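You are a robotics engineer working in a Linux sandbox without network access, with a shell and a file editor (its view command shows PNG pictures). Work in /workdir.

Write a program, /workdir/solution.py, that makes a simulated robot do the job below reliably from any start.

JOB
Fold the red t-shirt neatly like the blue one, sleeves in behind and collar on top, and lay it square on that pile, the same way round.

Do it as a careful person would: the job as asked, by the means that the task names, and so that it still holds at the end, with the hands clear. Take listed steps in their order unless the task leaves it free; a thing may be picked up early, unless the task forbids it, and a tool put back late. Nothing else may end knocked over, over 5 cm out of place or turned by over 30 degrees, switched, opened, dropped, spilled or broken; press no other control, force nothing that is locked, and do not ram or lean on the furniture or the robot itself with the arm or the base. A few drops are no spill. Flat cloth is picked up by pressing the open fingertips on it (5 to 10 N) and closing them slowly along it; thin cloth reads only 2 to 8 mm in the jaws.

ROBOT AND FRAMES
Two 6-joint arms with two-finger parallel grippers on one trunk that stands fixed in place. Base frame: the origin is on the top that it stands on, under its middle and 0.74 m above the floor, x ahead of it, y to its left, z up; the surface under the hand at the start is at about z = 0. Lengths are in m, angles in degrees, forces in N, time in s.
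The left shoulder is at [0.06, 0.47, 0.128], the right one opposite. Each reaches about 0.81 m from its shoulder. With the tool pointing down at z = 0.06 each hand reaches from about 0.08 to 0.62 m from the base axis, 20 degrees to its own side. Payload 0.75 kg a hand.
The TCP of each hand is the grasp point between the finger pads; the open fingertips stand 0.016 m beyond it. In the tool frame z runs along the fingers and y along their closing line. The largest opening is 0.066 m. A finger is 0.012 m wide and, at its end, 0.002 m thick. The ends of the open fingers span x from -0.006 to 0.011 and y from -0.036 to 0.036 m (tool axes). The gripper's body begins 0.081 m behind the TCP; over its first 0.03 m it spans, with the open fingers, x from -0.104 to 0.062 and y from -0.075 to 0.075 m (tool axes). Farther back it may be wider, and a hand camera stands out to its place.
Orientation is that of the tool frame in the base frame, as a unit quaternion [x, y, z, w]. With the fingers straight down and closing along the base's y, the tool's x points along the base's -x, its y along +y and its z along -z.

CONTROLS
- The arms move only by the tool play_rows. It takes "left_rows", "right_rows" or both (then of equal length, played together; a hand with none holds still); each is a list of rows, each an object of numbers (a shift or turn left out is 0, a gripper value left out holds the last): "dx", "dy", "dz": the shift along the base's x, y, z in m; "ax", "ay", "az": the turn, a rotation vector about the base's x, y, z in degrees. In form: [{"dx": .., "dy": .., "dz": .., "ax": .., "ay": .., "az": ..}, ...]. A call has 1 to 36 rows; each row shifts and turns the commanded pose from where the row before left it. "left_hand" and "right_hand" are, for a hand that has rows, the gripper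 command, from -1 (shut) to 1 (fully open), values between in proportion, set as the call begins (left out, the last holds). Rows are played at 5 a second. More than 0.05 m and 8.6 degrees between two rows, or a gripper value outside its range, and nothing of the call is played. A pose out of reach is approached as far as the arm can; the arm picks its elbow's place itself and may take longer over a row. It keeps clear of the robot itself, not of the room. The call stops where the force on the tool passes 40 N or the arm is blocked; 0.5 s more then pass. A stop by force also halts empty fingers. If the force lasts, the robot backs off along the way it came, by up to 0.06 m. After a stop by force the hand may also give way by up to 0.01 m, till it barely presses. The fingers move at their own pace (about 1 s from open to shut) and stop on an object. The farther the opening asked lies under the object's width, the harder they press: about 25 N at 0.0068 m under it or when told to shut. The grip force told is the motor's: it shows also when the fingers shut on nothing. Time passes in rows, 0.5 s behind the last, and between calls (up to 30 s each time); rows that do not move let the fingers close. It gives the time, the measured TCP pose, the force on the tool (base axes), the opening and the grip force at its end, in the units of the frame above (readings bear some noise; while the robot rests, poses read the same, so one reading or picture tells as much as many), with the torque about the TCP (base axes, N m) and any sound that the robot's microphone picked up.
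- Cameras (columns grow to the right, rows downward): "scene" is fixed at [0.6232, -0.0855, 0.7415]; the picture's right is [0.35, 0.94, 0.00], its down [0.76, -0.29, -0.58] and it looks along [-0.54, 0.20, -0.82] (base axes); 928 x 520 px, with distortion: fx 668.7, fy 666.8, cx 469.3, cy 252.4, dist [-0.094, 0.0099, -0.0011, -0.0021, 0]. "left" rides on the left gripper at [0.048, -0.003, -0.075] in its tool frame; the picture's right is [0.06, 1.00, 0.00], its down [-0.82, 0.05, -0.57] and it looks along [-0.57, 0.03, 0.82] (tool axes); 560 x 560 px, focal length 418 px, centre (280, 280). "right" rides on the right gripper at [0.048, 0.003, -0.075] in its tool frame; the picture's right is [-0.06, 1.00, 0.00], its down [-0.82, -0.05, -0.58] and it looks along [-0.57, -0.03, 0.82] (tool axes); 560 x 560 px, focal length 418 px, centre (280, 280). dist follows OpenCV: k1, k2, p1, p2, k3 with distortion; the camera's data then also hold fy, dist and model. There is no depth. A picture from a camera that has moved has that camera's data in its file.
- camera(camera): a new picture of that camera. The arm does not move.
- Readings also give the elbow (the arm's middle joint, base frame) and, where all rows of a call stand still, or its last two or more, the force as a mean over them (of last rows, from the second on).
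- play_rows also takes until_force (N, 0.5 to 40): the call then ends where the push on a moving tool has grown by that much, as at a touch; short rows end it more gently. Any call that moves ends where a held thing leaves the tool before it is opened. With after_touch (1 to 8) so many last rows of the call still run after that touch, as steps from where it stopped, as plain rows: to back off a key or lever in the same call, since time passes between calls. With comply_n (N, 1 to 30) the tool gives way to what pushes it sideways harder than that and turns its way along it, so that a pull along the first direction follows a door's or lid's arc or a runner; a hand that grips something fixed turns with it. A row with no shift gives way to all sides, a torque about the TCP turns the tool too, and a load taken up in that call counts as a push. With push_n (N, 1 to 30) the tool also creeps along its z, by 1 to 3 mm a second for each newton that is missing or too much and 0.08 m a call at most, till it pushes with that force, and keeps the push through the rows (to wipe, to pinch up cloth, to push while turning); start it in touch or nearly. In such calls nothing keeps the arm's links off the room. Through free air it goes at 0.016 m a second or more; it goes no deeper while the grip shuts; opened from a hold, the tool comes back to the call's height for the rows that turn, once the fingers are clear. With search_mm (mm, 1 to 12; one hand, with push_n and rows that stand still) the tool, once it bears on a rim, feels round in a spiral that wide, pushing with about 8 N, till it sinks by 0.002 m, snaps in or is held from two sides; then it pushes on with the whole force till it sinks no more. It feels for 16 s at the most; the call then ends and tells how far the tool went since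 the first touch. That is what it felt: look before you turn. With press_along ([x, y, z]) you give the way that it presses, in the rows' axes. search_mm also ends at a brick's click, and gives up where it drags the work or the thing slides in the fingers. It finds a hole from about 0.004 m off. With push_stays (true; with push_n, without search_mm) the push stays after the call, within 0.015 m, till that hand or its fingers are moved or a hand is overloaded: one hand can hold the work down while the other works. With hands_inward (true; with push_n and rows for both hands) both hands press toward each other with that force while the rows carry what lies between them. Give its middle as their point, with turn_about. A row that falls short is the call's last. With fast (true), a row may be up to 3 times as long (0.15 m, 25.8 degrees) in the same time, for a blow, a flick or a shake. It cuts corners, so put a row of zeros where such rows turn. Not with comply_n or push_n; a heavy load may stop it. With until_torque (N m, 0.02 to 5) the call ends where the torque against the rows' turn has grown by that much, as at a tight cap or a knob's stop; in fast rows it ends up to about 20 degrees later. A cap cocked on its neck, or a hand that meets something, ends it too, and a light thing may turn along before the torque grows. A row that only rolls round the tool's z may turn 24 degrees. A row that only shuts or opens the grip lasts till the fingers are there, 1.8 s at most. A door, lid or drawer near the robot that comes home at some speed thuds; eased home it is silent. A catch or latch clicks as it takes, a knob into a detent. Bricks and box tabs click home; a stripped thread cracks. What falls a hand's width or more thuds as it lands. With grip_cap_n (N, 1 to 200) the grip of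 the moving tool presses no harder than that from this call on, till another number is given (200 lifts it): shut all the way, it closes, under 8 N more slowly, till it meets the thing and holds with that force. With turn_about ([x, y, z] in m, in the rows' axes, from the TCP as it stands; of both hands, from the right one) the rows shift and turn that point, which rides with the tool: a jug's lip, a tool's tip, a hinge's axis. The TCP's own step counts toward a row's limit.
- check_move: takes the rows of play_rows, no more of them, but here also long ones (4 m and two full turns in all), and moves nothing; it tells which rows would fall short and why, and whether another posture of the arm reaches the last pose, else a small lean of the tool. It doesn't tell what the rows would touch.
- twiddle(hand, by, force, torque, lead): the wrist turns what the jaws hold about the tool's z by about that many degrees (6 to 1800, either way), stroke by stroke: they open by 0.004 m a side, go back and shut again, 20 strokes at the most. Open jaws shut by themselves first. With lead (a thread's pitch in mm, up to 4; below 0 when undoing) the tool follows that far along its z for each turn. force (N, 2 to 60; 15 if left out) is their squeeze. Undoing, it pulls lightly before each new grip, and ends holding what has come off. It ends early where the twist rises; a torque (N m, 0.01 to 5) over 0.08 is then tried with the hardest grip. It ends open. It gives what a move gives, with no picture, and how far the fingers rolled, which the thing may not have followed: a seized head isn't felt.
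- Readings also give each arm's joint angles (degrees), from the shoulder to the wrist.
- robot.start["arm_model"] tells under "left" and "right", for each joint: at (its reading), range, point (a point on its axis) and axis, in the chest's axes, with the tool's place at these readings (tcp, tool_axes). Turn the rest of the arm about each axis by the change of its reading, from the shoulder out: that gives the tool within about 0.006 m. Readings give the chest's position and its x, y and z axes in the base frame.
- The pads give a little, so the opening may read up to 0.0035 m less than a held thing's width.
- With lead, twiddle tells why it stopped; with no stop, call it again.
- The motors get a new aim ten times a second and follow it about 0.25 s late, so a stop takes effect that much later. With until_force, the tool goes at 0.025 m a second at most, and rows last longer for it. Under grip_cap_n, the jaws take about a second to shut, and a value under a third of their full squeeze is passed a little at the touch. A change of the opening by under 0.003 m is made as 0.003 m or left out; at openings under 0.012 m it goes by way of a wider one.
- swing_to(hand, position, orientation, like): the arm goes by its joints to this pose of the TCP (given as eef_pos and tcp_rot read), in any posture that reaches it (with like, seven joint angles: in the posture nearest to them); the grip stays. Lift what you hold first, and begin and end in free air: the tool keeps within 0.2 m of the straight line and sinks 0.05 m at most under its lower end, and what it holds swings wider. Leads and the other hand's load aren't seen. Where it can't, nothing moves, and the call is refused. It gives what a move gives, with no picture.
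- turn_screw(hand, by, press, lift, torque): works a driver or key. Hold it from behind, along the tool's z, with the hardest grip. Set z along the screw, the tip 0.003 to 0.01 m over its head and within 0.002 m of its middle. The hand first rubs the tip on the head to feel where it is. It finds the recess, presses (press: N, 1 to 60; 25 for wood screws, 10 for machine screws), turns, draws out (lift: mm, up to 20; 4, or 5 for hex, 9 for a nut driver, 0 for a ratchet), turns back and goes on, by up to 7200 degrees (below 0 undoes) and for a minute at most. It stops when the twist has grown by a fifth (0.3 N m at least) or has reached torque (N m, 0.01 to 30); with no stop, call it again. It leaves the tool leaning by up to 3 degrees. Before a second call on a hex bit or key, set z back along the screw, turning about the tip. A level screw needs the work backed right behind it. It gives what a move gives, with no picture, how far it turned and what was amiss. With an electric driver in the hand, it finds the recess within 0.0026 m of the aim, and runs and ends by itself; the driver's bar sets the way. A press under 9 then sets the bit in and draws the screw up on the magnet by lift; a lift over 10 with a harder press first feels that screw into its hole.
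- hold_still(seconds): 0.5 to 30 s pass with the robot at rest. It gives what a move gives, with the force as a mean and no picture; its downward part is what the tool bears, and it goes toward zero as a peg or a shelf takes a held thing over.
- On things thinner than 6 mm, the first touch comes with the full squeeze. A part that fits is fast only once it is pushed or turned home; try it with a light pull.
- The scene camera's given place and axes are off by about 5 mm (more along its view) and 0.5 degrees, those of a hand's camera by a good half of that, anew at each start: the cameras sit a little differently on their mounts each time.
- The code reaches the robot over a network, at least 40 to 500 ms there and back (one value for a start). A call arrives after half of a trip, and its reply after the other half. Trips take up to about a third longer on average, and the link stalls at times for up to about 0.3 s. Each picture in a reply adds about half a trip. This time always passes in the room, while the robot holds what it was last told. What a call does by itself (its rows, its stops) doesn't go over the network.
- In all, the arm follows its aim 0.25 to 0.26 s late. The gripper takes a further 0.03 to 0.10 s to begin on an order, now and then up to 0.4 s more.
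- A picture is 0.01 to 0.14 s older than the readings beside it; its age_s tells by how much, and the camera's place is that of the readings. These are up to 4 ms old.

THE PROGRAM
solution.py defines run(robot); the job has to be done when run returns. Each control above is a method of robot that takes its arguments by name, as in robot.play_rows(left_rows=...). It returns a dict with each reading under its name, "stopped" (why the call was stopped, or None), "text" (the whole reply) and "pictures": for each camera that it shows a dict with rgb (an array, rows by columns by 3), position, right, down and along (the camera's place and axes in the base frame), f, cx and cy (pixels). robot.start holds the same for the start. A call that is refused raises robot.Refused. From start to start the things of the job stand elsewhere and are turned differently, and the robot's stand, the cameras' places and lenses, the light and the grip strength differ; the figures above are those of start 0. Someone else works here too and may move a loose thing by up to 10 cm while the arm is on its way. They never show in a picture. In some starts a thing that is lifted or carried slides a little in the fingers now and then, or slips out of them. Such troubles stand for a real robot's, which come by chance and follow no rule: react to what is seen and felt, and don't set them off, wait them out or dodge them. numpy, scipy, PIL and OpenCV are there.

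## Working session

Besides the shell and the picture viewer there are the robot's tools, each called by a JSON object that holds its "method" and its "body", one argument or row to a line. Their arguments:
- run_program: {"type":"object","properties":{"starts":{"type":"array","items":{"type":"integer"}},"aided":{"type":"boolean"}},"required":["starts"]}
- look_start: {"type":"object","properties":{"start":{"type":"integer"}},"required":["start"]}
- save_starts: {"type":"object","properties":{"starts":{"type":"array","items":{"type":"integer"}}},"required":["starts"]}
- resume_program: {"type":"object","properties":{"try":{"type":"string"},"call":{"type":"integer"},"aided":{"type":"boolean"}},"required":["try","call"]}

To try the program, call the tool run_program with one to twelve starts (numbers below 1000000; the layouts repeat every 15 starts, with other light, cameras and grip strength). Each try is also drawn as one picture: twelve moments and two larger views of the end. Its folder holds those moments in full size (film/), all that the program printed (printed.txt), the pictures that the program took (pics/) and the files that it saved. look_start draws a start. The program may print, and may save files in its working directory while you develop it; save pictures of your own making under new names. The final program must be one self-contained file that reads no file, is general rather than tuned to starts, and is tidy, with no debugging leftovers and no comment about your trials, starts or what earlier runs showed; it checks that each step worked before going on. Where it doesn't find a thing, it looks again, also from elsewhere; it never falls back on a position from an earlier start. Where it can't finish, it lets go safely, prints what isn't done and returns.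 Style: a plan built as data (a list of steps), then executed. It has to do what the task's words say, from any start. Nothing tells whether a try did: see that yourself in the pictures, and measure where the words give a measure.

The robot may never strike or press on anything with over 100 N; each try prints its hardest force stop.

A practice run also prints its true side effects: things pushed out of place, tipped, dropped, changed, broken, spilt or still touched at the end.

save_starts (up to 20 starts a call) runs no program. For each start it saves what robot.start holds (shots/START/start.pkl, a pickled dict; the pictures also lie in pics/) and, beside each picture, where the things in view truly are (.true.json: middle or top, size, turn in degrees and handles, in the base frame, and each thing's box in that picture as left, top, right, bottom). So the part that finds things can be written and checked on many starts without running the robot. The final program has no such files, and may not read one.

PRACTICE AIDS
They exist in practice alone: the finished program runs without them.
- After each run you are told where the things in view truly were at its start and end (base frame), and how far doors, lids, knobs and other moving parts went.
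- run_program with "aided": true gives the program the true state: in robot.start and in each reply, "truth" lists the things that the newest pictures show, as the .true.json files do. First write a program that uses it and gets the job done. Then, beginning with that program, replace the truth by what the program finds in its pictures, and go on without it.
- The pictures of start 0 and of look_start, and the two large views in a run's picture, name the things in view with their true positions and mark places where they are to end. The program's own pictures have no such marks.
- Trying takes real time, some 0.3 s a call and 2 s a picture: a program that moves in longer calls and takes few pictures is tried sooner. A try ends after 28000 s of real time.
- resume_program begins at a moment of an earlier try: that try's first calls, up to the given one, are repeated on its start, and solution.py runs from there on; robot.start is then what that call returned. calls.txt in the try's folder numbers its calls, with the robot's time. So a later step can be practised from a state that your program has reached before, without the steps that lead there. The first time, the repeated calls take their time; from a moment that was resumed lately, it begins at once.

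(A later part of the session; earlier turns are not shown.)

View /workdir/pics/m.png

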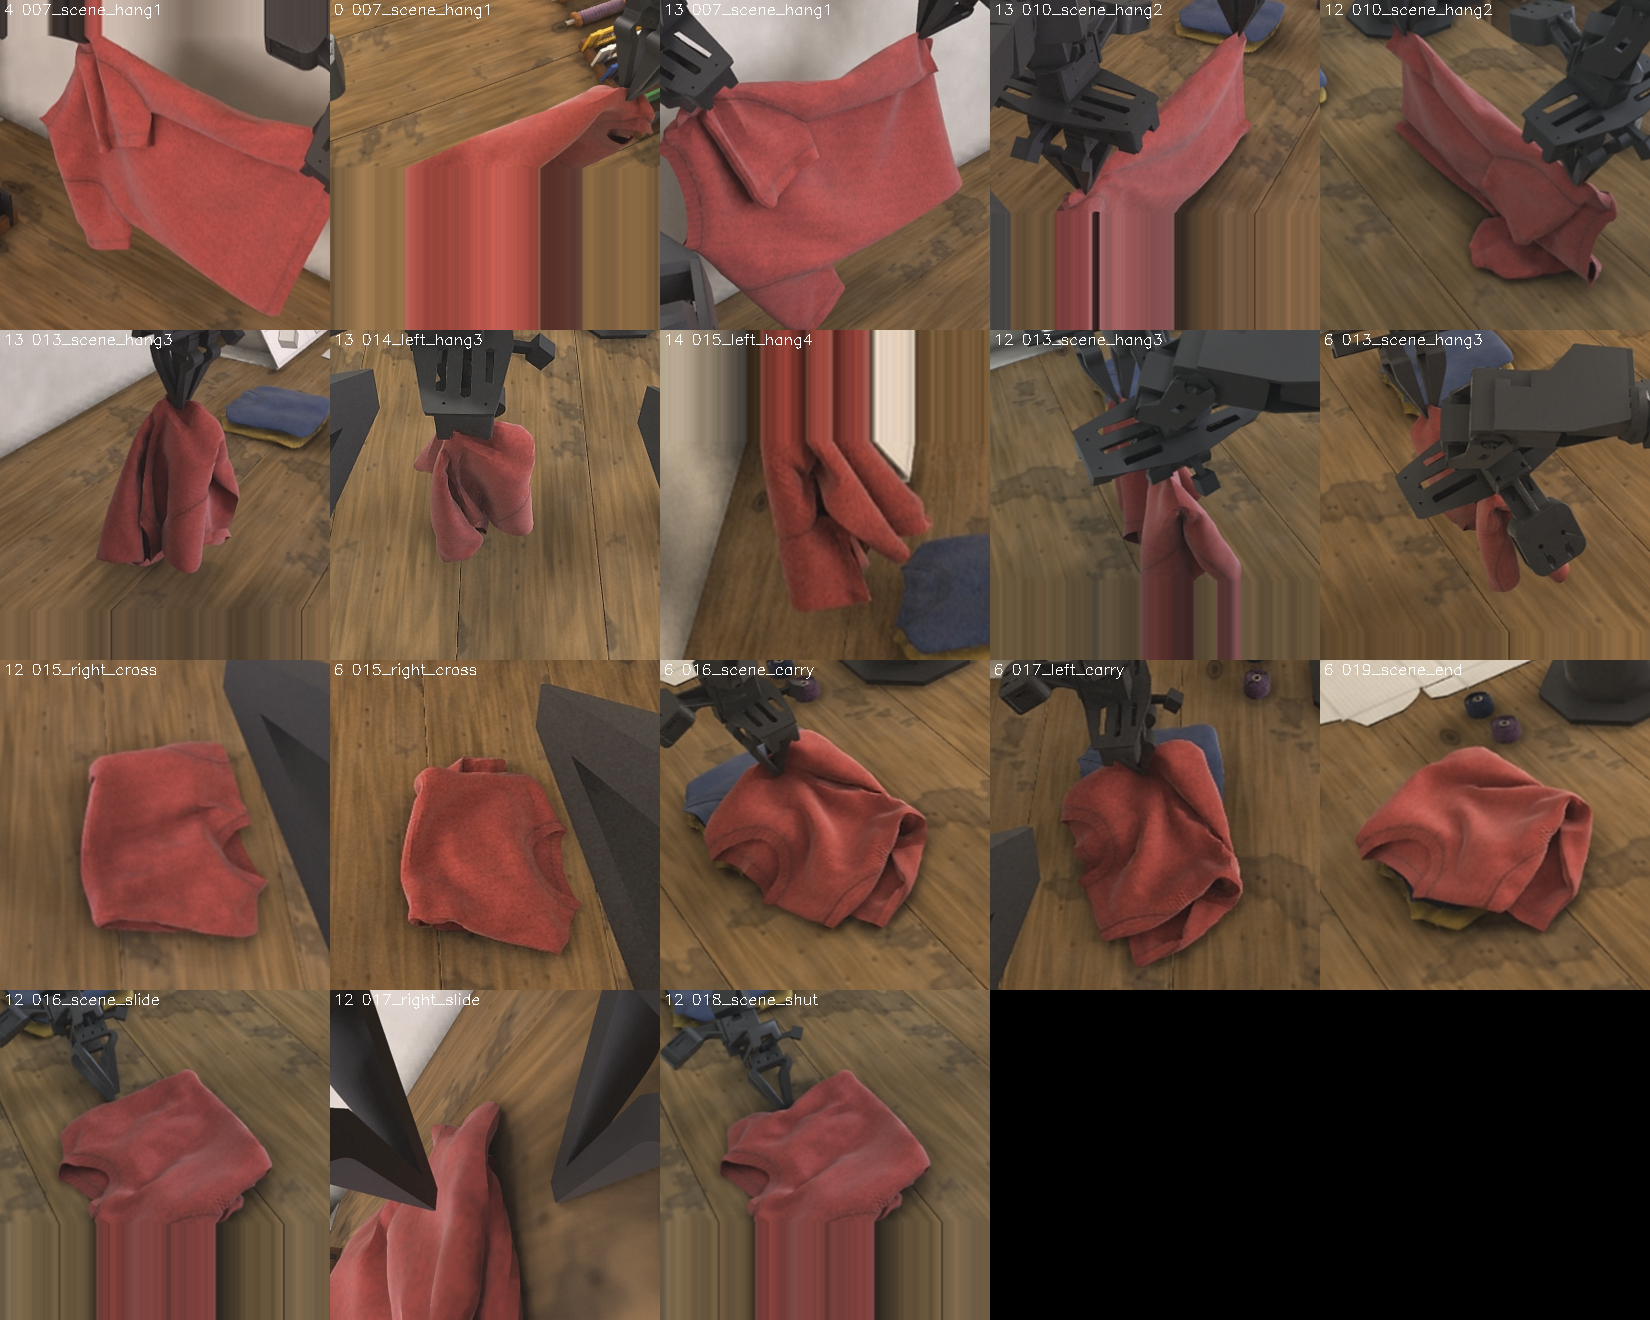

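```bash
cd /workdir && ls && cat dev/base.py
```

```text
dev
pics
runs
shots
solution.py
start0
import time, pickle
def print(*a,flush=0):
    with open('log.txt','a') as f: f.write(' '.join(map(str,a))+'\n')
import numpy as np, cv2
from scipy.spatial.transform import Rotation as Rot
HANDS=('left','right')
SIDE={'left':1,'right':-1}
SH={'left':np.array([.06,.47,.128]),'right':np.array([.06,-.47,.128])}
DOWN=Rot.from_quat([0,1,0,0])
def unit(v): v=np.asarray(v,float); return v/(np.linalg.norm(v)+1e-12)
def head(v): return np.degrees(np.arctan2(v[1],v[0]))
def way(a): return np.array([np.cos(np.radians(a)),np.sin(np.radians(a))])
def wrap(a,m=360): return (a+m/2)%m-m/2
def leanrot(l): return Rot.from_rotvec([l[1],-l[0],0],degrees=True)
def rot(P): return leanrot(P[4:6])*Rot.from_euler('z',P[3],degrees=True)*DOWN
def topose(h,p,R):
    z=R.apply([0,0,1]); l=unit(z[:2])*np.degrees(np.arccos(np.clip(-z[2],-1,1)))
    yaw=head((leanrot(l).inv()*R).apply([-1,0,0])); az=head(p-.2*z-SH[h])
    return np.r_[p,az+wrap(yaw-az),l]
def joints(h,P):
    R=rot(P); z=R.apply([0,0,1]); w=P[:3]-.2*z-SH[h]; d=np.linalg.norm(w); az=head(w)
    a,b=.306,.3; dd=min(d,a+b-1e-6)
    el=np.degrees(np.arctan2(np.hypot(*w[:2]),w[2]))
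    up=el-np.degrees(np.arccos((a*a+dd*dd-b*b)/(2*a*dd))); fo=el+np.degrees(np.arccos((b*b+dd*dd-a*a)/(2*b*dd)))
    F=Rot.from_euler('ZY',[az,fo],degrees=True)
    e=(F.inv()*R).as_euler('ZYZ',degrees=True)
    return d,np.r_[az,up-11.3,fo-up+11.3,e]
def lean_for(h,p,toward=None,lim=.58,least=0):
    u=unit((np.array(p)-SH[h])[:2]) if toward is None else unit(toward)
    for l in range(least,90,2):
        d,q=joints(h,np.r_[p,0,u*l])
        if d<lim and q[4]<115: break
    return u*l
def fault(h,P):
    d,q=joints(h,P); w=P[:3]-.2*rot(P).apply([0,0,1])-SH[h]
    if d>.588 or q[4]>118: return 1
    if np.hypot(*w[:2])<.23 and w[2]<.25 or np.hypot(*w[:2])<.1: return -1
    return 0
def reachable(h,P):
    P=np.array(P,float); u=unit((P[:3]-SH[h])[:2])
    for _ in range(90):
        f=fault(h,P)
        if not f: break
        P[4:]+=f*u
    return P
def grasp_pose(h,xy,closing,lean=0,z=.016,slack=1.,yaw=None):
    """closing line level; lean is signed along the way out from the shoulder"""
    az=head(np.array(xy)-SH[h][:2]); best=None
    y0=az+wrap(closing+90-az,180)
    for dy in range(-60,61,5):
        for l in range(-45,56,3):
            c=abs(dy)/slack+abs(l-lean)
            if best is not None and c>=best[0]: continue
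            P=np.r_[xy,z,y0+dy,way(y0+dy)*l]
            if not fault(h,P) and not fault(h,P+[0,0,.05,0,0,0]): best=(c,P)
    P=best[1]
    if yaw is not None: P[3]=yaw+wrap(P[3]-yaw,180)
    return P
def up(P,z): return P+[0,0,z,0,0,0]
class Bot:
    def __init__(s,robot):
        s.r=robot; s.last=robot.start; s.n=0; s.t0=time.time(); s.T={}; s.note(s.last)
    def note(s,r):
        for t in r.get('truth') or []: s.T[t['name']]=t
    def shirt(s): return s.T['red merino t-shirt']
    def pose(s,h): return topose(h,np.array(s.last[h+'_eef_pos']),Rot.from_quat(s.last[h+'_tcp_rot']))
    def say(s,tag,goals):
        L=s.last
        for h,g in goals.items():
            e=s.pose(h)-g
            print(f"[{time.time()-s.t0:.0f}s t={L['t']}] {tag} {h[0]}",np.round(s.pose(h)[:3],3),'err',np.round(e[:3]*1000),np.round(e[3:]),'F',L[h+'_force'],'w',L[h+'_width'],L['stopped'] or '',[l for l in L['text'].split('\n') if 'reach' in l or 'sound' in l or 'short' in l] or '',flush=True)
    def path(s,paths,step=.045,turn=8,grip=None,hold=0,tag='',raw=False,**kw):
        hands=list(paths); seq={h:[s.pose(h)] for h in hands}
        for k in range(len(paths[hands[0]])):
            d={h:(np.array(paths[h][k],float) if raw else reachable(h,paths[h][k]))-seq[h][-1] for h in hands}
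            n=max(1,*(int(np.ceil(max(np.linalg.norm(v[:3])/step,(abs(v[3])+np.linalg.norm(v[4:]))/turn)-1e-6)) for v in d.values()))
            for h in hands:
                a=seq[h][-1]; seq[h]+=[a+d[h]*(i+1)/n for i in range(n)]
        rows={h:[dict(zip(['dx','dy','dz','ax','ay','az'],map(float,np.r_[b[:3]-a[:3],(rot(b)*rot(a).inv()).as_rotvec(degrees=True)]))) for a,b in zip(q,q[1:])]+[{'dx':0.}]*hold for h,q in seq.items()}
        for i in range(0,len(rows[hands[0]]),36):
            a={h+'_rows':rows[h][i:i+36] for h in hands}
            if grip is not None:
                for h in hands: a[h+'_hand']=float(np.clip(grip/.033-1,-1,1))
            s.last=s.r.play_rows(**a,**kw); s.note(s.last)
            if s.last['stopped']: break
        s.say(tag,{h:seq[h][-1] for h in hands})
        return s.last
    def go(s,goals,**kw): return s.path({h:[g] for h,g in goals.items()},**kw)
    def by(s,ds,**kw): return s.go({h:s.pose(h)+np.r_[d,np.zeros(6-len(d))] for h,d in ds.items()},raw=True,**kw)
    def grip(s,hands,w,hold=0,**kw): return s.by({h:[0,0,0] for h in hands},grip=w,hold=hold,tag='grip',**kw)
    def shot(s,c,tag=''):
        r=s.r.camera(camera=c); s.n+=1; s.note(r)
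        pickle.dump(dict(r,last={k:v for k,v in s.last.items() if k!='pictures'}),open(f'shot_{s.n:03d}_{c}_{tag}.pkl','wb'))
        t=s.T.get('red merino t-shirt',{})
        print(f'[{time.time()-s.t0:.0f}s] shot',s.n,c,tag,{k:v for k,v in t.items() if k not in('name','box','corners','centre')},flush=True)
        return r['pictures'][c]
    def pinch(s,G,w=.04,high=.1,push=6):
        s.path({h:[np.r_[s.pose(h)[:2],max(high,s.pose(h)[2]),s.pose(h)[3:]],up(P,high),up(P,.04)] for h,P in G.items()},grip=w,tag='hover')
        s.go({h:up(P,.006) for h,P in G.items()},step=.02,tag='down')
        s.by({h:[0,0,0] for h in G},hold=2,push_n=push,press_along=[0,0,-1],tag='press')
        s.grip(list(G),0)
    def look(s,c,tag,hands=HANDS):
        s.path({h:[np.r_[s.pose(h)[:2],max(.15,s.pose(h)[2]),s.pose(h)[3:]],view_pose(h,c)] for h in hands},grip=.066,tag='view',fast=True,step=.07,turn=16)
        for h in hands: s.shot(h,tag)
def view_pose(h,target,z=.48,r=.40):
    target=np.r_[target[:2],0]; v=(target-SH[h])[:2]; D=np.linalg.norm(v)
    p=np.r_[SH[h][:2]+v/D*min(r,D-.12),z]; p[1]=SIDE[h]*max(SIDE[h]*p[1],.07)
    a=unit(target-p-[0,0,.09]); d=np.array([0,SIDE[h],0.]); d=unit(d-a*(d@a))
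    R=Rot.align_vectors([a,d],[[-.74,0,.672],[-.672,0,-.74]])[0]
    return topose(h,p,R)
```

```bash
cd /workdir && cat dev/steps.py && cat dev/vis0.py && cat dev/raw.py && cat dev/mont.py && tail -60 solution.py && ls runs
```

```text
def pair(x,yw,z,w,lean=30):
    return {h:np.r_[x,yw+SIDE[h]*w/2,z,-SIDE[h]*90,0,-SIDE[h]*lean] for h in HANDS}
def both(W): return {h:[p[h] for p in W] for h in W[0]}
def spread(b,yw):
    oc=np.array(b.shirt()['own_corners'])
    u=unit((oc[3]-oc[2])[:2]); pts={'left':oc[3][:2]-u*.005,'right':oc[2][:2]+u*.0}
    b.pinch({h:grasp_pose(h,pts[h],head(u)+90,24) for h in HANDS},w=.045,high=.15)
    yw2=yw
    b.path({h:[up(b.pose(h),.1)]+v for h,v in both([pair(.45,yw,.33,.3),pair(.5,yw,.32,.465)]).items()},tag='lift',hold=2)
    b.path(both([pair(.48,yw,.28,.465),pair(.28,yw,.08,.46),pair(.21,yw,.03,.45)]),step=.04,tag='lay')
    b.grip(HANDS,.04)
    b.by({h:[0,0,.12] for h in HANDS},tag='off')
def frame(b):
    oc=np.array(b.shirt()['own_corners'])[:,:2]; v=unit(oc[0]-oc[1]); u=np.array([-v[1],v[0]])
    return (oc[0]+oc[1])/2,u,v,oc
def relay(b,yw,var):
    o,u,v,oc=frame(b); W=np.linalg.norm(oc[0]-oc[1])-.03
    b.pinch({h:grasp_pose(h,o+SIDE[h]*v*W/2+u*.012,head(u),20) for h in HANDS},w=.04)
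    W+=.0
    b.path({h:[up(b.pose(h),.05)]+v for h,v in both([pair(.33,yw,.25,W),pair(.22,yw,.42,W)]).items()},tag='lift')
    b.shot('scene','hang')
    if var%2: b.path(both([pair(.13,yw,.39,W),pair(.15,yw,.34,W),pair(.33,yw,.13,W),pair(.46,yw,.04,W),pair(.53,yw,.025,W,20)]),step=.04,tag='lay')
    else: b.path(both([pair(.3,yw,.42,W),pair(.14,yw,.40,W),pair(.14,yw,.36,W),pair(.3,yw,.13,W),pair(.46,yw,.04,W),pair(.53,yw,.025,W,20)]),step=.1,turn=20,fast=True,tag='lay')
    b.grip(HANDS,.03)
    b.by({h:[0,SIDE[h]*.03,.06] for h in HANDS},tag='off')
def flip(b,h,p,o,u,v,half,style):
    n=SIDE[h]*v; d=(p-o)@n-half; c=p-n*d
    if style==0: G=grasp_pose(h,p,head(u),35,yaw=head(-n)); l1=-20
    else: G=grasp_pose(h,p+n*.008,head(v),0,slack=.5); l1=None
    b.pinch({h:G},w=.036)
    W=[]
    for a in np.linspace(0,np.pi,7)[1:]:
        P=G.copy(); P[:2]=c+n*d*np.cos(a); P[2]=.018+.012*a/np.pi+d*.75*np.sin(a)
        if l1 is not None: P[4:]=G[4:]+(-n*l1-G[4:])*a/np.pi
        W.append(P)
    b.path({h:W},step=.035,tag='flip')
    b.grip([h],.025)
    b.path({h:[b.pose(h)+np.r_[-n*.02,.005,0,0,0],b.pose(h)+np.r_[-n*.02,.08,0,0,0]]},tag='off')
def cross(b,o,u,v,L,style):
    F=.19; top=L-.035; fold=L-F-.008; d=top-fold
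    if style==0: G={h:grasp_pose(h,o+u*(top+.005)+SIDE[h]*v*.068,head(u),30,yaw=head(-SIDE[h]*v)) for h in HANDS}
    else: G={h:grasp_pose(h,o+u*(top)+SIDE[h]*v*.066,head(u)+SIDE[h]*45,30,yaw=head(-SIDE[h]*v)) for h in HANDS}
    b.pinch(G,w=.05)
    W={h:[] for h in G}
    for a in np.linspace(0,np.pi,9)[1:]:
        for h in G:
            P=G[h].copy(); P[:2]+=u*d*(np.cos(a)-1); P[2]=.02+.015*a/np.pi+d*.8*np.sin(a); W[h].append(P)
    b.path(W,step=.035,tag='cross')
    b.grip(HANDS,.03)
    b.path({h:[b.pose(h)+np.r_[-u*.02,.005,0,0,0],b.pose(h)+np.r_[-u*.02+SIDE[h]*v*.03,.08,0,0,0]] for h in G},tag='off')
def carry(b,style):
    h='right'; c=np.array(b.shirt()['corners'])[:,:2]; m=c.mean(0); e=c[np.argsort(c[:,1])[:2]]; p=e.mean(0); t=unit(e[0]-e[1]); n=np.array([-t[1],t[0]]); n*=np.sign(n[1])
    pile=np.array(b.T['folded blue t-shirt']['centre']); half=(m-p)@n
    if style==0:
        G=grasp_pose(h,p+n*.012,head(n),0,z=.02,slack=.3); b.pinch({h:G},w=.066); inset=.02; dz=0
    else:
        lean=50; w=.05; s_,c_=np.sin(np.radians(lean)),np.cos(np.radians(lean))
        def at(tip,w,z=0): return np.r_[tip+n*((w/2+.002)*c_-.016*s_),z+(w/2+.002)*s_+.016*c_,head(n)-90,n*lean]
        b.path({h:[up(at(p-n*.025,w),.12),up(at(p-n*.025,w),.02)]},grip=w,tag='hover')
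        b.go({h:up(at(p-n*.025,w),.004)})
        b.by({h:[0,0,0]},hold=2,push_n=3,press_along=[0,0,-1],tag='press'); z0=b.pose(h)[2]-at(p,w)[2]
        b.go({h:at(p+n*.03,w,z0)},step=.015,tag='slide'); b.shot('scene','slide'); b.shot('right','slide')
        b.go({h:at(p+n*.03,.012,z0)},step=.004,grip=0,tag='shut'); b.shot('scene','shut'); inset=.02
    P=b.pose(h); E=P.copy(); rotz=90-head(n); E[3]+=rotz; E[4:]=Rot.from_euler('z',rotz,degrees=True).apply(np.r_[P[4:],0])[:2]*(style>0); E[:2]=pile[:2]-[0,half-inset]; E[2]=P[2]+.045
    A=up(P,.06); A[:2]-=n*.03
    b.path({h:[A,E+[0,.2,.03,0,0,0],E+[0,.1,.03,0,0,0]]},step=.03,tag='carry'); b.shot('scene','carry'); b.shot('left','carry')
    b.path({h:[E+[0,.03,.015,0,0,0],E]},step=.03,tag='carry')
    b.grip([h],.025 if style else .04)
    b.path({h:[b.pose(h)+[0,-.04,.005,0,0,0],b.pose(h)+[0,-.04,.1,0,0,0]]},tag='off')
    b.look(pile,'end',['right']); b.shot('scene','end')

def turn(v,a): return Rot.from_euler('z',a,degrees=True).apply(np.r_[v[:2],0])[:2]
class Line:
    """two pinches; d0 is the drag way that keeps the top face up"""
    def __init__(s,b,pts,d0,spin=0,w=.036,lean=0,stretch=0,push=6):
        s.b=b; s.c=(pts['left']+pts['right'])/2; s.e=unit(pts['left']-pts['right']); s.W=np.linalg.norm(pts['left']-pts['right'])+stretch
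        s.G={}
        for h in HANDS:
            P=grasp_pose(h,pts[h],head(s.e)+90,lean,slack=.3)
            az=head(P[:2]-SH[h][:2]); y=az-spin/2
            P[3]=y+wrap(P[3]-y,180); s.G[h]=P
        s.w=w; s.push=push
    def take(s): s.b.pinch(s.G,w=s.w,push=s.push); return s
    def at(s,c,z,spin=0,tilt=(0,0),inward=10):
        e=turn(s.e,spin)
        return {h:np.r_[np.array(c)+SIDE[h]*e*s.W/2,z,s.G[h][3]+spin,-SIDE[h]*e*inward+tilt] for h in HANDS}
    def run(s,W,**kw): s.b.path(both(W),**kw)
    def release(s,d,w=.02):
        b=s.b; b.grip(HANDS,w)
        b.path({h:[b.pose(h)+np.r_[d*.03,.015,0,0,0],b.pose(h)+np.r_[d*.04,.08,0,0,0]] for h in HANDS},tag='off')
X=np.array([1.,0]);Y=np.array([0,1.])
def relay2(b,yw):
    o,u,v,oc=frame(b); W=np.linalg.norm(oc[0]-oc[1])-.03
    l=Line(b,{h:o+SIDE[h]*v*W/2+u*.014 for h in HANDS},-u,w=.036,lean=15,stretch=-.005).take()
    l.run([l.at(l.c-X*.03,.08),l.at([.36,yw],.27),l.at([.45,yw],.40,90-head(l.e)),l.at([.54,yw],.40,90-head(l.e))],tag='lift',hold=2)
    sp=90-head(l.e)
    l.run([l.at([.51,yw],.36,sp),l.at([.21,yw],.07,sp,X*20),l.at([.15,yw],.025,sp,X*30)],step=.04,tag='lay')
    l.release(-X)
def frame2(b):
    oc=np.array(b.shirt()['own_corners'])[:,:2]; o=(oc[0]+oc[1])/2; n=np.array(b.shirt()['neck'][:2]); u=unit(n-o)
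    return o,u,turn(u,90),np.linalg.norm(n-o)
def side1(b,yw,tilt):
    o,u,v,L=frame2(b); print('L',L); s=-1 if o[1]>0.02 else 1
    A=o+s*v*.088+u*.018; B=o+s*v*.088+u*(L-.034)
    far='left' if B[1]>0 else 'right'
    pts={h:B if h==far else A for h in HANDS}; sp=90-head(pts['left']-pts['right']); sp=wrap(sp)
    l=Line(b,pts,s*v,sp,stretch=.004).take(); d=turn(s*v,sp); d=X*np.sign(d[0])
    yc=yw*.6; end=np.array([.34,yc])+d*.13; st=end-d*.33
    l.run([l.at(l.c-s*v*.02,.08),l.at((l.c+[.33,0])/2,.3),l.at([.33,yc/2],.38,sp*.3),l.at([.33,yc],.38,sp*.65),l.at((st+[.33,yc])/2,.38,sp),l.at(st,.37,sp)],tag='lift',hold=2)
    b.shot('scene','hang1')
    l.run([l.at(st+d*.02,.33,sp),l.at(end-d*.06,.07,sp,-d*tilt),l.at(end,.024,sp,-d*tilt)],step=.035,tag='lay')
    l.release(d)
    return end,d,turn(u,sp),l.W
def side2(b,end,d,u,W,tilt,drag):
    n=np.array(b.shirt()['neck'][:2]); print('neck off',(end-n)@d)
    R=.172; c=end-d*R; W-=.004
    l=Line(b,{h:c+SIDE[h]*Y*W/2 for h in HANDS},-d,stretch=.004,lean=10).take()
    arc=lambda a,t=0,x=0,r=R: l.at(end-d*(r*np.cos(np.radians(a))+x),.022+r*np.sin(np.radians(a)),0,d*t)
    l.run([arc(20,0,0,R-.01),arc(40,0,0,R-.008),arc(60,0,0,R-.005),arc(80)],tag='lift',hold=1,step=.035)
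    b.shot('scene','hang2')
    l.run([arc(60,tilt*.5),arc(40,tilt),arc(20,tilt,drag*.3),arc(1,tilt,drag)],tag='lay',step=.03)
    l.release(-d)
    return end-d*(R/2+drag)
def crosscarry(b,xm,u,L,w):
    h='right'; n=np.array(b.shirt()['neck'][:2]); p=np.array([xm,n[1]-u[1]*.19]); sp=wrap(0-head(u))
    G=grasp_pose(h,p,90,0,z=.02,slack=.3); G[3]=30-sp/2+wrap(G[3]-30+sp/2,180)
    b.pinch({h:G},w=w,push=8); pile=np.array(b.T['folded blue t-shirt']['centre'])
    at=lambda x,z,t:np.r_[pile[0]+x,pile[1],z,G[3]+sp,t,0]
    b.path({h:[up(G,.26)]},step=.03,tag='lift'); b.shot('scene','hang3'); b.shot('left','hang3')
    b.path({h:[at(.13,.28,0)]},step=.04,tag='carry',hold=2); b.shot('left','hang4')
    b.path({h:[at(.10,.24,0),at(-.04,.11,35),at(-.092,.062,50)]},step=.025,tag='lay')
    b.grip([h],.025); b.path({h:[b.pose(h)+[-.04,0,.015,0,0,0],b.pose(h)+[-.04,0,.1,0,0,0]]},tag='off')
    b.look(pile,'end',['right']); b.shot('scene','end')
def cross2(b,xm,u,yw):
    n=np.array(b.shirt()['neck'][:2]); p=np.array([xm,n[1]-u[1]*.19]); sp=wrap(0-head(u))
    far='left' if sp>0 else 'right'
    l=Line(b,{h:p+X*.066*(1 if h==far else -1) for h in HANDS},-u,sp,w=.05,push=8)
    for h in HANDS:
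        l.G[h][4:]=X*(-12 if h==far else 24); l.G[h][3]=0; l.G[h]=reachable(h,l.G[h]); l.G[h][2]=.02
    l.take()
    l.run([l.at(l.c,.24,inward=20),l.at([.35,yw/2],.25,sp/2,inward=25),l.at([.5,yw],.24,sp,inward=25)],tag='lift',hold=2,step=.035); b.shot('scene','hang3')
    l.run([l.at([.48,yw],.2,sp,inward=25),l.at([.34,yw],.07,sp,X*30,inward=25),l.at([.29,yw],.028,sp,X*40,inward=25)],tag='lay',step=.03)
    l.release(-X,.025)
import numpy as np, cv2, pickle, glob, sys
def project(pic,P):
    d=np.asarray(P,float)-pic['position']; z=d@np.array(pic['along']); z=np.maximum(z,1e-3)
    x=d@np.array(pic['right'])/z; y=d@np.array(pic['down'])/z
    if pic.get('dist') is not None:
        k1,k2,p1,p2,k3=pic['dist'][:5]; r=np.minimum(x*x+y*y,2); g=1+r*(k1+r*(k2+r*k3))
        x,y=x*g+2*p1*x*y+p2*(r+2*x*x),y*g+p1*(r+2*y*y)+2*p2*x*y
    return np.stack([pic['cx']+pic['f']*x,pic['cy']+pic.get('fy',pic['f'])*y],-1)
FM=np.full((560,560),255,np.uint8)
cv2.fillPoly(FM,[np.array([(0,190),(145,165),(165,235),(55,560),(0,560)]),np.array([(560,195),(410,170),(390,230),(510,560),(560,560)])],0)
def ortho(pic,c,half=.3,res=.0015,z=0):
    n=int(2*half/res); g=(n/2-np.arange(n))*res
    P=np.stack(np.broadcast_arrays(c[0]+g[:,None],c[1]+g[None,:],z),-1)
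    uv=project(pic,P).astype(np.float32)
    m=FM if pic['rgb'].shape[1]==560 else np.full(pic['rgb'].shape[:2],255,np.uint8)
    return cv2.remap(np.asarray(pic['rgb'],np.uint8),uv,None,cv2.INTER_LINEAR),cv2.remap(m,uv,None,cv2.INTER_NEAREST)>0
def load(f):
    r=pickle.load(open(f,'rb')); return list(r['pictures'].values())[0],r
if __name__=='__main__':
    run=sys.argv[1]; tags=sys.argv[2].split(','); starts=sys.argv[3].split(',')
    cols=[]
    for s in starts:
        col=[]
        for tag in tags:
            fs=sorted(glob.glob(f'runs/{run}_start{s}/shot_*_[lr]*_{tag}.pkl'))
            out=None
            for f in fs:
                pic,r=load(f)
                if out is None: c=[t for t in r['truth'] if 'merino' in t['name']][0]['centre']
                im,ok=ortho(pic,c,.27,.00135)
                if out is None: out,have=im,ok
                else: out[~have&ok]=im[~have&ok]
            cv2.putText(out,f'{s} {tag}',(3,14),0,.5,(255,255,255),1); col.append(out)
        cols.append(np.hstack(col))
    cv2.imwrite('pics/m.png',np.vstack(cols)[...,::-1])
import sys; sys.path.insert(0,'dev')
from vis0 import *
# run cols size items(start:pattern)
run=sys.argv[1]; cols=int(sys.argv[2]); S=int(sys.argv[3]); ims=[]
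for it in sys.argv[4:]:
    s,pat=it.split(':')
    for f in sorted(glob.glob(f'runs/{run}_start{s}/shot_*{pat}.pkl')):
        pic,r=load(f); im=np.asarray(pic['rgb'],np.uint8)
        T=[t for t in r.get('truth') or [] if 'merino' in t['name']]
        if T:
            c=np.array(T[0]['centre']); uv=project(pic,c); h=int(pic['f']*.2/np.linalg.norm(c-pic['position']))
            if h<280: im=cv2.getRectSubPix(im,(2*h,2*h),tuple(map(float,uv)))
        if pic['down'][2]>.3 and 'scene' not in f: im=im[::-1,::-1]
        im=cv2.resize(im,(S,S),interpolation=cv2.INTER_CUBIC); cv2.putText(im,s+' '+f.split('shot_')[1][:-4],(3,14),0,.5,(255,255,255),1); ims.append(im)
while len(ims)%cols: ims.append(ims[0]*0)
cv2.imwrite('pics/m.png',np.vstack([np.hstack(ims[i:i+cols]) for i in range(0,len(ims),cols)])[...,::-1])
import sys,glob
from PIL import Image, ImageDraw
def mont(files,out,cols=3,w=560):
    ims=[Image.open(f).convert('RGB') for f in files]
    ims=[i.resize((w,int(i.height*w/i.width)),Image.LANCZOS) for i in ims]
    rows=[ims[i:i+cols] for i in range(0,len(ims),cols)]
    H=[max(i.height for i in r) for r in rows]
    M=Image.new('RGB',(w*cols,sum(H)));y=0;k=0
    for r,h in zip(rows,H):
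        for j,i in enumerate(r):
            d=ImageDraw.Draw(i);t='/'.join(files[k].split('/')[1:]);d.rectangle((0,0,6*len(t)+4,12),fill='black');d.text((2,0),t,fill='white');M.paste(i,(j*w,y));k+=1
        y+=h
    M.save(out)
if __name__=='__main__':
    mont(sys.argv[3:],'pics/m.png',int(sys.argv[1]),int(sys.argv[2]))
def frame2(b):
    oc=np.array(b.shirt()['own_corners'])[:,:2]; o=(oc[0]+oc[1])/2; n=np.array(b.shirt()['neck'][:2]); u=unit(n-o)
    return o,u,turn(u,90),np.linalg.norm(n-o)
def side1(b,yw,tilt):
    o,u,v,L=frame2(b); print('L',L); s=-1 if o[1]>0.02 else 1
    A=o+s*v*.088+u*.018; B=o+s*v*.088+u*(L-.034)
    far='left' if B[1]>0 else 'right'
    pts={h:B if h==far else A for h in HANDS}; sp=90-head(pts['left']-pts['right']); sp=wrap(sp)
    l=Line(b,pts,s*v,sp,stretch=.004).take(); d=turn(s*v,sp); d=X*np.sign(d[0])
    yc=yw*.6; end=np.array([.34,yc])+d*.13; st=end-d*.33
    l.run([l.at(l.c-s*v*.02,.08),l.at((l.c+[.33,0])/2,.3),l.at([.33,yc/2],.38,sp*.3),l.at([.33,yc],.38,sp*.65),l.at((st+[.33,yc])/2,.38,sp),l.at(st,.37,sp)],tag='lift',hold=2)
    b.shot('scene','hang1')
    l.run([l.at(st+d*.02,.33,sp),l.at(end-d*.06,.07,sp,-d*tilt),l.at(end,.024,sp,-d*tilt)],step=.035,tag='lay')
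    l.release(d)
    return end,d,turn(u,sp),l.W
def side2(b,end,d,u,W,tilt,drag):
    n=np.array(b.shirt()['neck'][:2]); print('neck off',(end-n)@d)
    R=.172; c=end-d*R; W-=.004
    l=Line(b,{h:c+SIDE[h]*Y*W/2 for h in HANDS},-d,stretch=.004,lean=10).take()
    arc=lambda a,t=0,x=0,r=R: l.at(end-d*(r*np.cos(np.radians(a))+x),.022+r*np.sin(np.radians(a)),0,d*t)
    l.run([arc(20,0,0,R-.01),arc(40,0,0,R-.008),arc(60,0,0,R-.005),arc(80)],tag='lift',hold=1,step=.035)
    b.shot('scene','hang2')
    l.run([arc(60,tilt*.5),arc(40,tilt),arc(20,tilt,drag*.3),arc(1,tilt,drag)],tag='lay',step=.03)
    l.release(-d)
    return end-d*(R/2+drag)
def crosscarry(b,xm,u,L,w):
    h='right'; n=np.array(b.shirt()['neck'][:2]); p=np.array([xm,n[1]-u[1]*.19]); sp=wrap(0-head(u))
    G=grasp_pose(h,p,90,0,z=.02,slack=.3); G[3]=30-sp/2+wrap(G[3]-30+sp/2,180)
    b.pinch({h:G},w=w,push=8); pile=np.array(b.T['folded blue t-shirt']['centre'])
    at=lambda x,z,t:np.r_[pile[0]+x,pile[1],z,G[3]+sp,t,0]
    b.path({h:[up(G,.26)]},step=.03,tag='lift'); b.shot('scene','hang3'); b.shot('left','hang3')
    b.path({h:[at(.13,.28,0)]},step=.04,tag='carry',hold=2); b.shot('left','hang4')
    b.path({h:[at(.10,.24,0),at(-.04,.11,35),at(-.092,.062,50)]},step=.025,tag='lay')
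    b.grip([h],.025); b.path({h:[b.pose(h)+[-.04,0,.015,0,0,0],b.pose(h)+[-.04,0,.1,0,0,0]]},tag='off')
    b.look(pile,'end',['right']); b.shot('scene','end')
def cross2(b,xm,u,yw):
    n=np.array(b.shirt()['neck'][:2]); p=np.array([xm,n[1]-u[1]*.19]); sp=wrap(0-head(u))
    far='left' if sp>0 else 'right'
    l=Line(b,{h:p+X*.066*(1 if h==far else -1) for h in HANDS},-u,sp,w=.05,push=8)
    for h in HANDS:
        l.G[h][4:]=X*(-12 if h==far else 24); l.G[h][3]=0; l.G[h]=reachable(h,l.G[h]); l.G[h][2]=.02
    l.take()
    l.run([l.at(l.c,.24,inward=20),l.at([.35,yw/2],.25,sp/2,inward=25),l.at([.5,yw],.24,sp,inward=25)],tag='lift',hold=2,step=.035); b.shot('scene','hang3')
    l.run([l.at([.48,yw],.2,sp,inward=25),l.at([.34,yw],.07,sp,X*30,inward=25),l.at([.29,yw],.028,sp,X*40,inward=25)],tag='lay',step=.03)
    l.release(-X,.025)
def run(robot):
    b=Bot(robot)
    x0=round(b.shirt()['centre'][0]*1000)
    var={375:0,413:1,402:2,321:3,369:4,296:5,381:6,427:7}[x0]
    b.look(b.shirt()['centre'],'heap')
    yp=b.T['folded blue t-shirt']['centre'][1]; yw=np.clip(0,yp+.34,yp+.45)
    c=[.33,yw]
    spread(b,yw); b.look(c,'spread')
    relay2(b,yw); b.look(c,'relay')
    tilt=[45,45,15,15][var%4]
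    end,d,u,W=side1(b,yw,tilt); b.look(c,'side1')
    m=side2(b,end,d,u,W,tilt,[.005,.04][var%2]); b.look(c,'side2')
    if var in (0,1,2,4,5,7): crosscarry(b,m[0],u,.35,.066 if var%2 else .05)
    else:
        cross2(b,m[0],u,yw); b.look(c,'cross'); carry(b,var%2)
002_start0
003_start11
003_start14
003_start3
003_start4
004_start0
004_start10
004_start12
004_start13
004_start14
004_start4
004_start6
004_start8
005_start0
005_start10
005_start12
005_start13
005_start14
005_start4
005_start6
005_start8
```

```bash
cd /workdir && python3 dev/vis0.py 005 relay,side1,side2,cross 12,6 && ls runs/005_start6 runs/005_start6/film && cat shots/0/pics/000_scene.true.json
```

```text
runs/005_start6:
calls.txt
film
film.png
log.txt
pics
printed.txt
shot_001_left_heap.pkl
shot_002_right_heap.pkl
shot_003_left_spread.pkl
shot_004_right_spread.pkl
shot_005_left_relay.pkl
shot_006_right_relay.pkl
shot_007_scene_hang1.pkl
shot_008_left_side1.pkl
shot_009_right_side1.pkl
shot_010_scene_hang2.pkl
shot_011_left_side2.pkl
shot_012_right_side2.pkl
shot_013_scene_hang3.pkl
shot_014_left_cross.pkl
shot_015_right_cross.pkl
shot_016_scene_carry.pkl
shot_017_left_carry.pkl
shot_018_right_end.pkl
shot_019_scene_end.pkl
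solution.py

runs/005_start6/film:
00_0s.png
01_18s.png
02_34s.png
03_55s.png
04_74s.png
05_80s.png
06_98s.png
07_104s.png
08_119s.png
09_137s.png
10_152s.png
11_160s.png
{"time_s": 0.0, "things": [{"name": "red merino t-shirt", "centre": [0.375, 0.013, 0.023], "corners": [[0.259, -0.033, 0.014], [0.4, -0.098, 0.024], [0.474, -0.025, 0.003], [0.369, 0.133, 0.005]], "top_z": 0.06, "own_corners": [[0.284, 0.019, 0.002], [0.335, -0.057, 0.015], [0.403, -0.087, 0.011], [0.37, 0.12, 0.001]], "lies_open": 0.24, "neck": [0.468, -0.05, 0.015], "box": [384, 360, 568, 536]}, {"name": "folded blue t-shirt", "centre": [0.385, -0.384, 0.03], "size": [0.18, 0.199, 0.02], "yaw": -89.0, "tilt": 0, "foot_top_z": [0.02, 0.041], "box": [20, 458, 189, 531]}, {"name": "yellow heddle shaft", "centre": [0.352, 0.408, 0.047], "size": [0.162, 0.01, 0.082], "yaw": -90.0, "tilt": 0, "foot_top_z": [0.006, 0.088], "box": [700, 267, 824, 336]}, {"name": "folded yellow t-shirt", "centre": [0.391, -0.378, 0.01], "size": [0.18, 0.199, 0.02], "yaw": -91.0, "tilt": 0, "foot_top_z": [-0.002, 0.022], "box": [179, 473, 200, 532]}, {"name": "white raddle", "centre": [0.387, 0.408, 0.047], "size": [0.162, 0.01, 0.082], "yaw": -90.0, "tilt": 0, "foot_top_z": [0.006, 0.088], "box": [715, 289, 842, 359]}, {"name": "purple warp beam", "centre": [0.289, 0.408, 0.016], "size": [0.166, 0.032, 0.032], "yaw": -90.0, "tilt": 0, "foot_top_z": [0.0, 0.032], "box": [674, 246, 782, 298]}, {"name": "blue heddle shaft", "centre": [0.422, 0.408, 0.047], "size": [0.162, 0.01, 0.082], "yaw": -90.0, "tilt": 0, "foot_top_z": [0.006, 0.088], "box": [731, 312, 860, 383]}, {"name": "bare cloth beam", "centre": [0.225, 0.408, 0.016], "size": [0.166, 0.032, 0.032], "yaw": -90.0, "tilt": 0, "foot_top_z": [0.0, 0.032], "box": [685, 212,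 755, 249]}, {"name": "red heddle shaft", "centre": [0.457, 0.408, 0.047], "size": [0.162, 0.01, 0.082], "yaw": -90.0, "tilt": 0, "foot_top_z": [0.006, 0.088], "box": [746, 336, 878, 409]}, {"name": "green heddle shaft", "centre": [0.492, 0.408, 0.047], "size": [0.162, 0.01, 0.082], "yaw": -90.0, "tilt": 0, "foot_top_z": [0.006, 0.088], "box": [762, 360, 898, 435]}, {"name": "black reed", "centre": [0.527, 0.408, 0.047], "size": [0.162, 0.01, 0.082], "yaw": -90.0, "tilt": 0, "foot_top_z": [0.006, 0.088], "box": [780, 386, 918, 462]}]}
```

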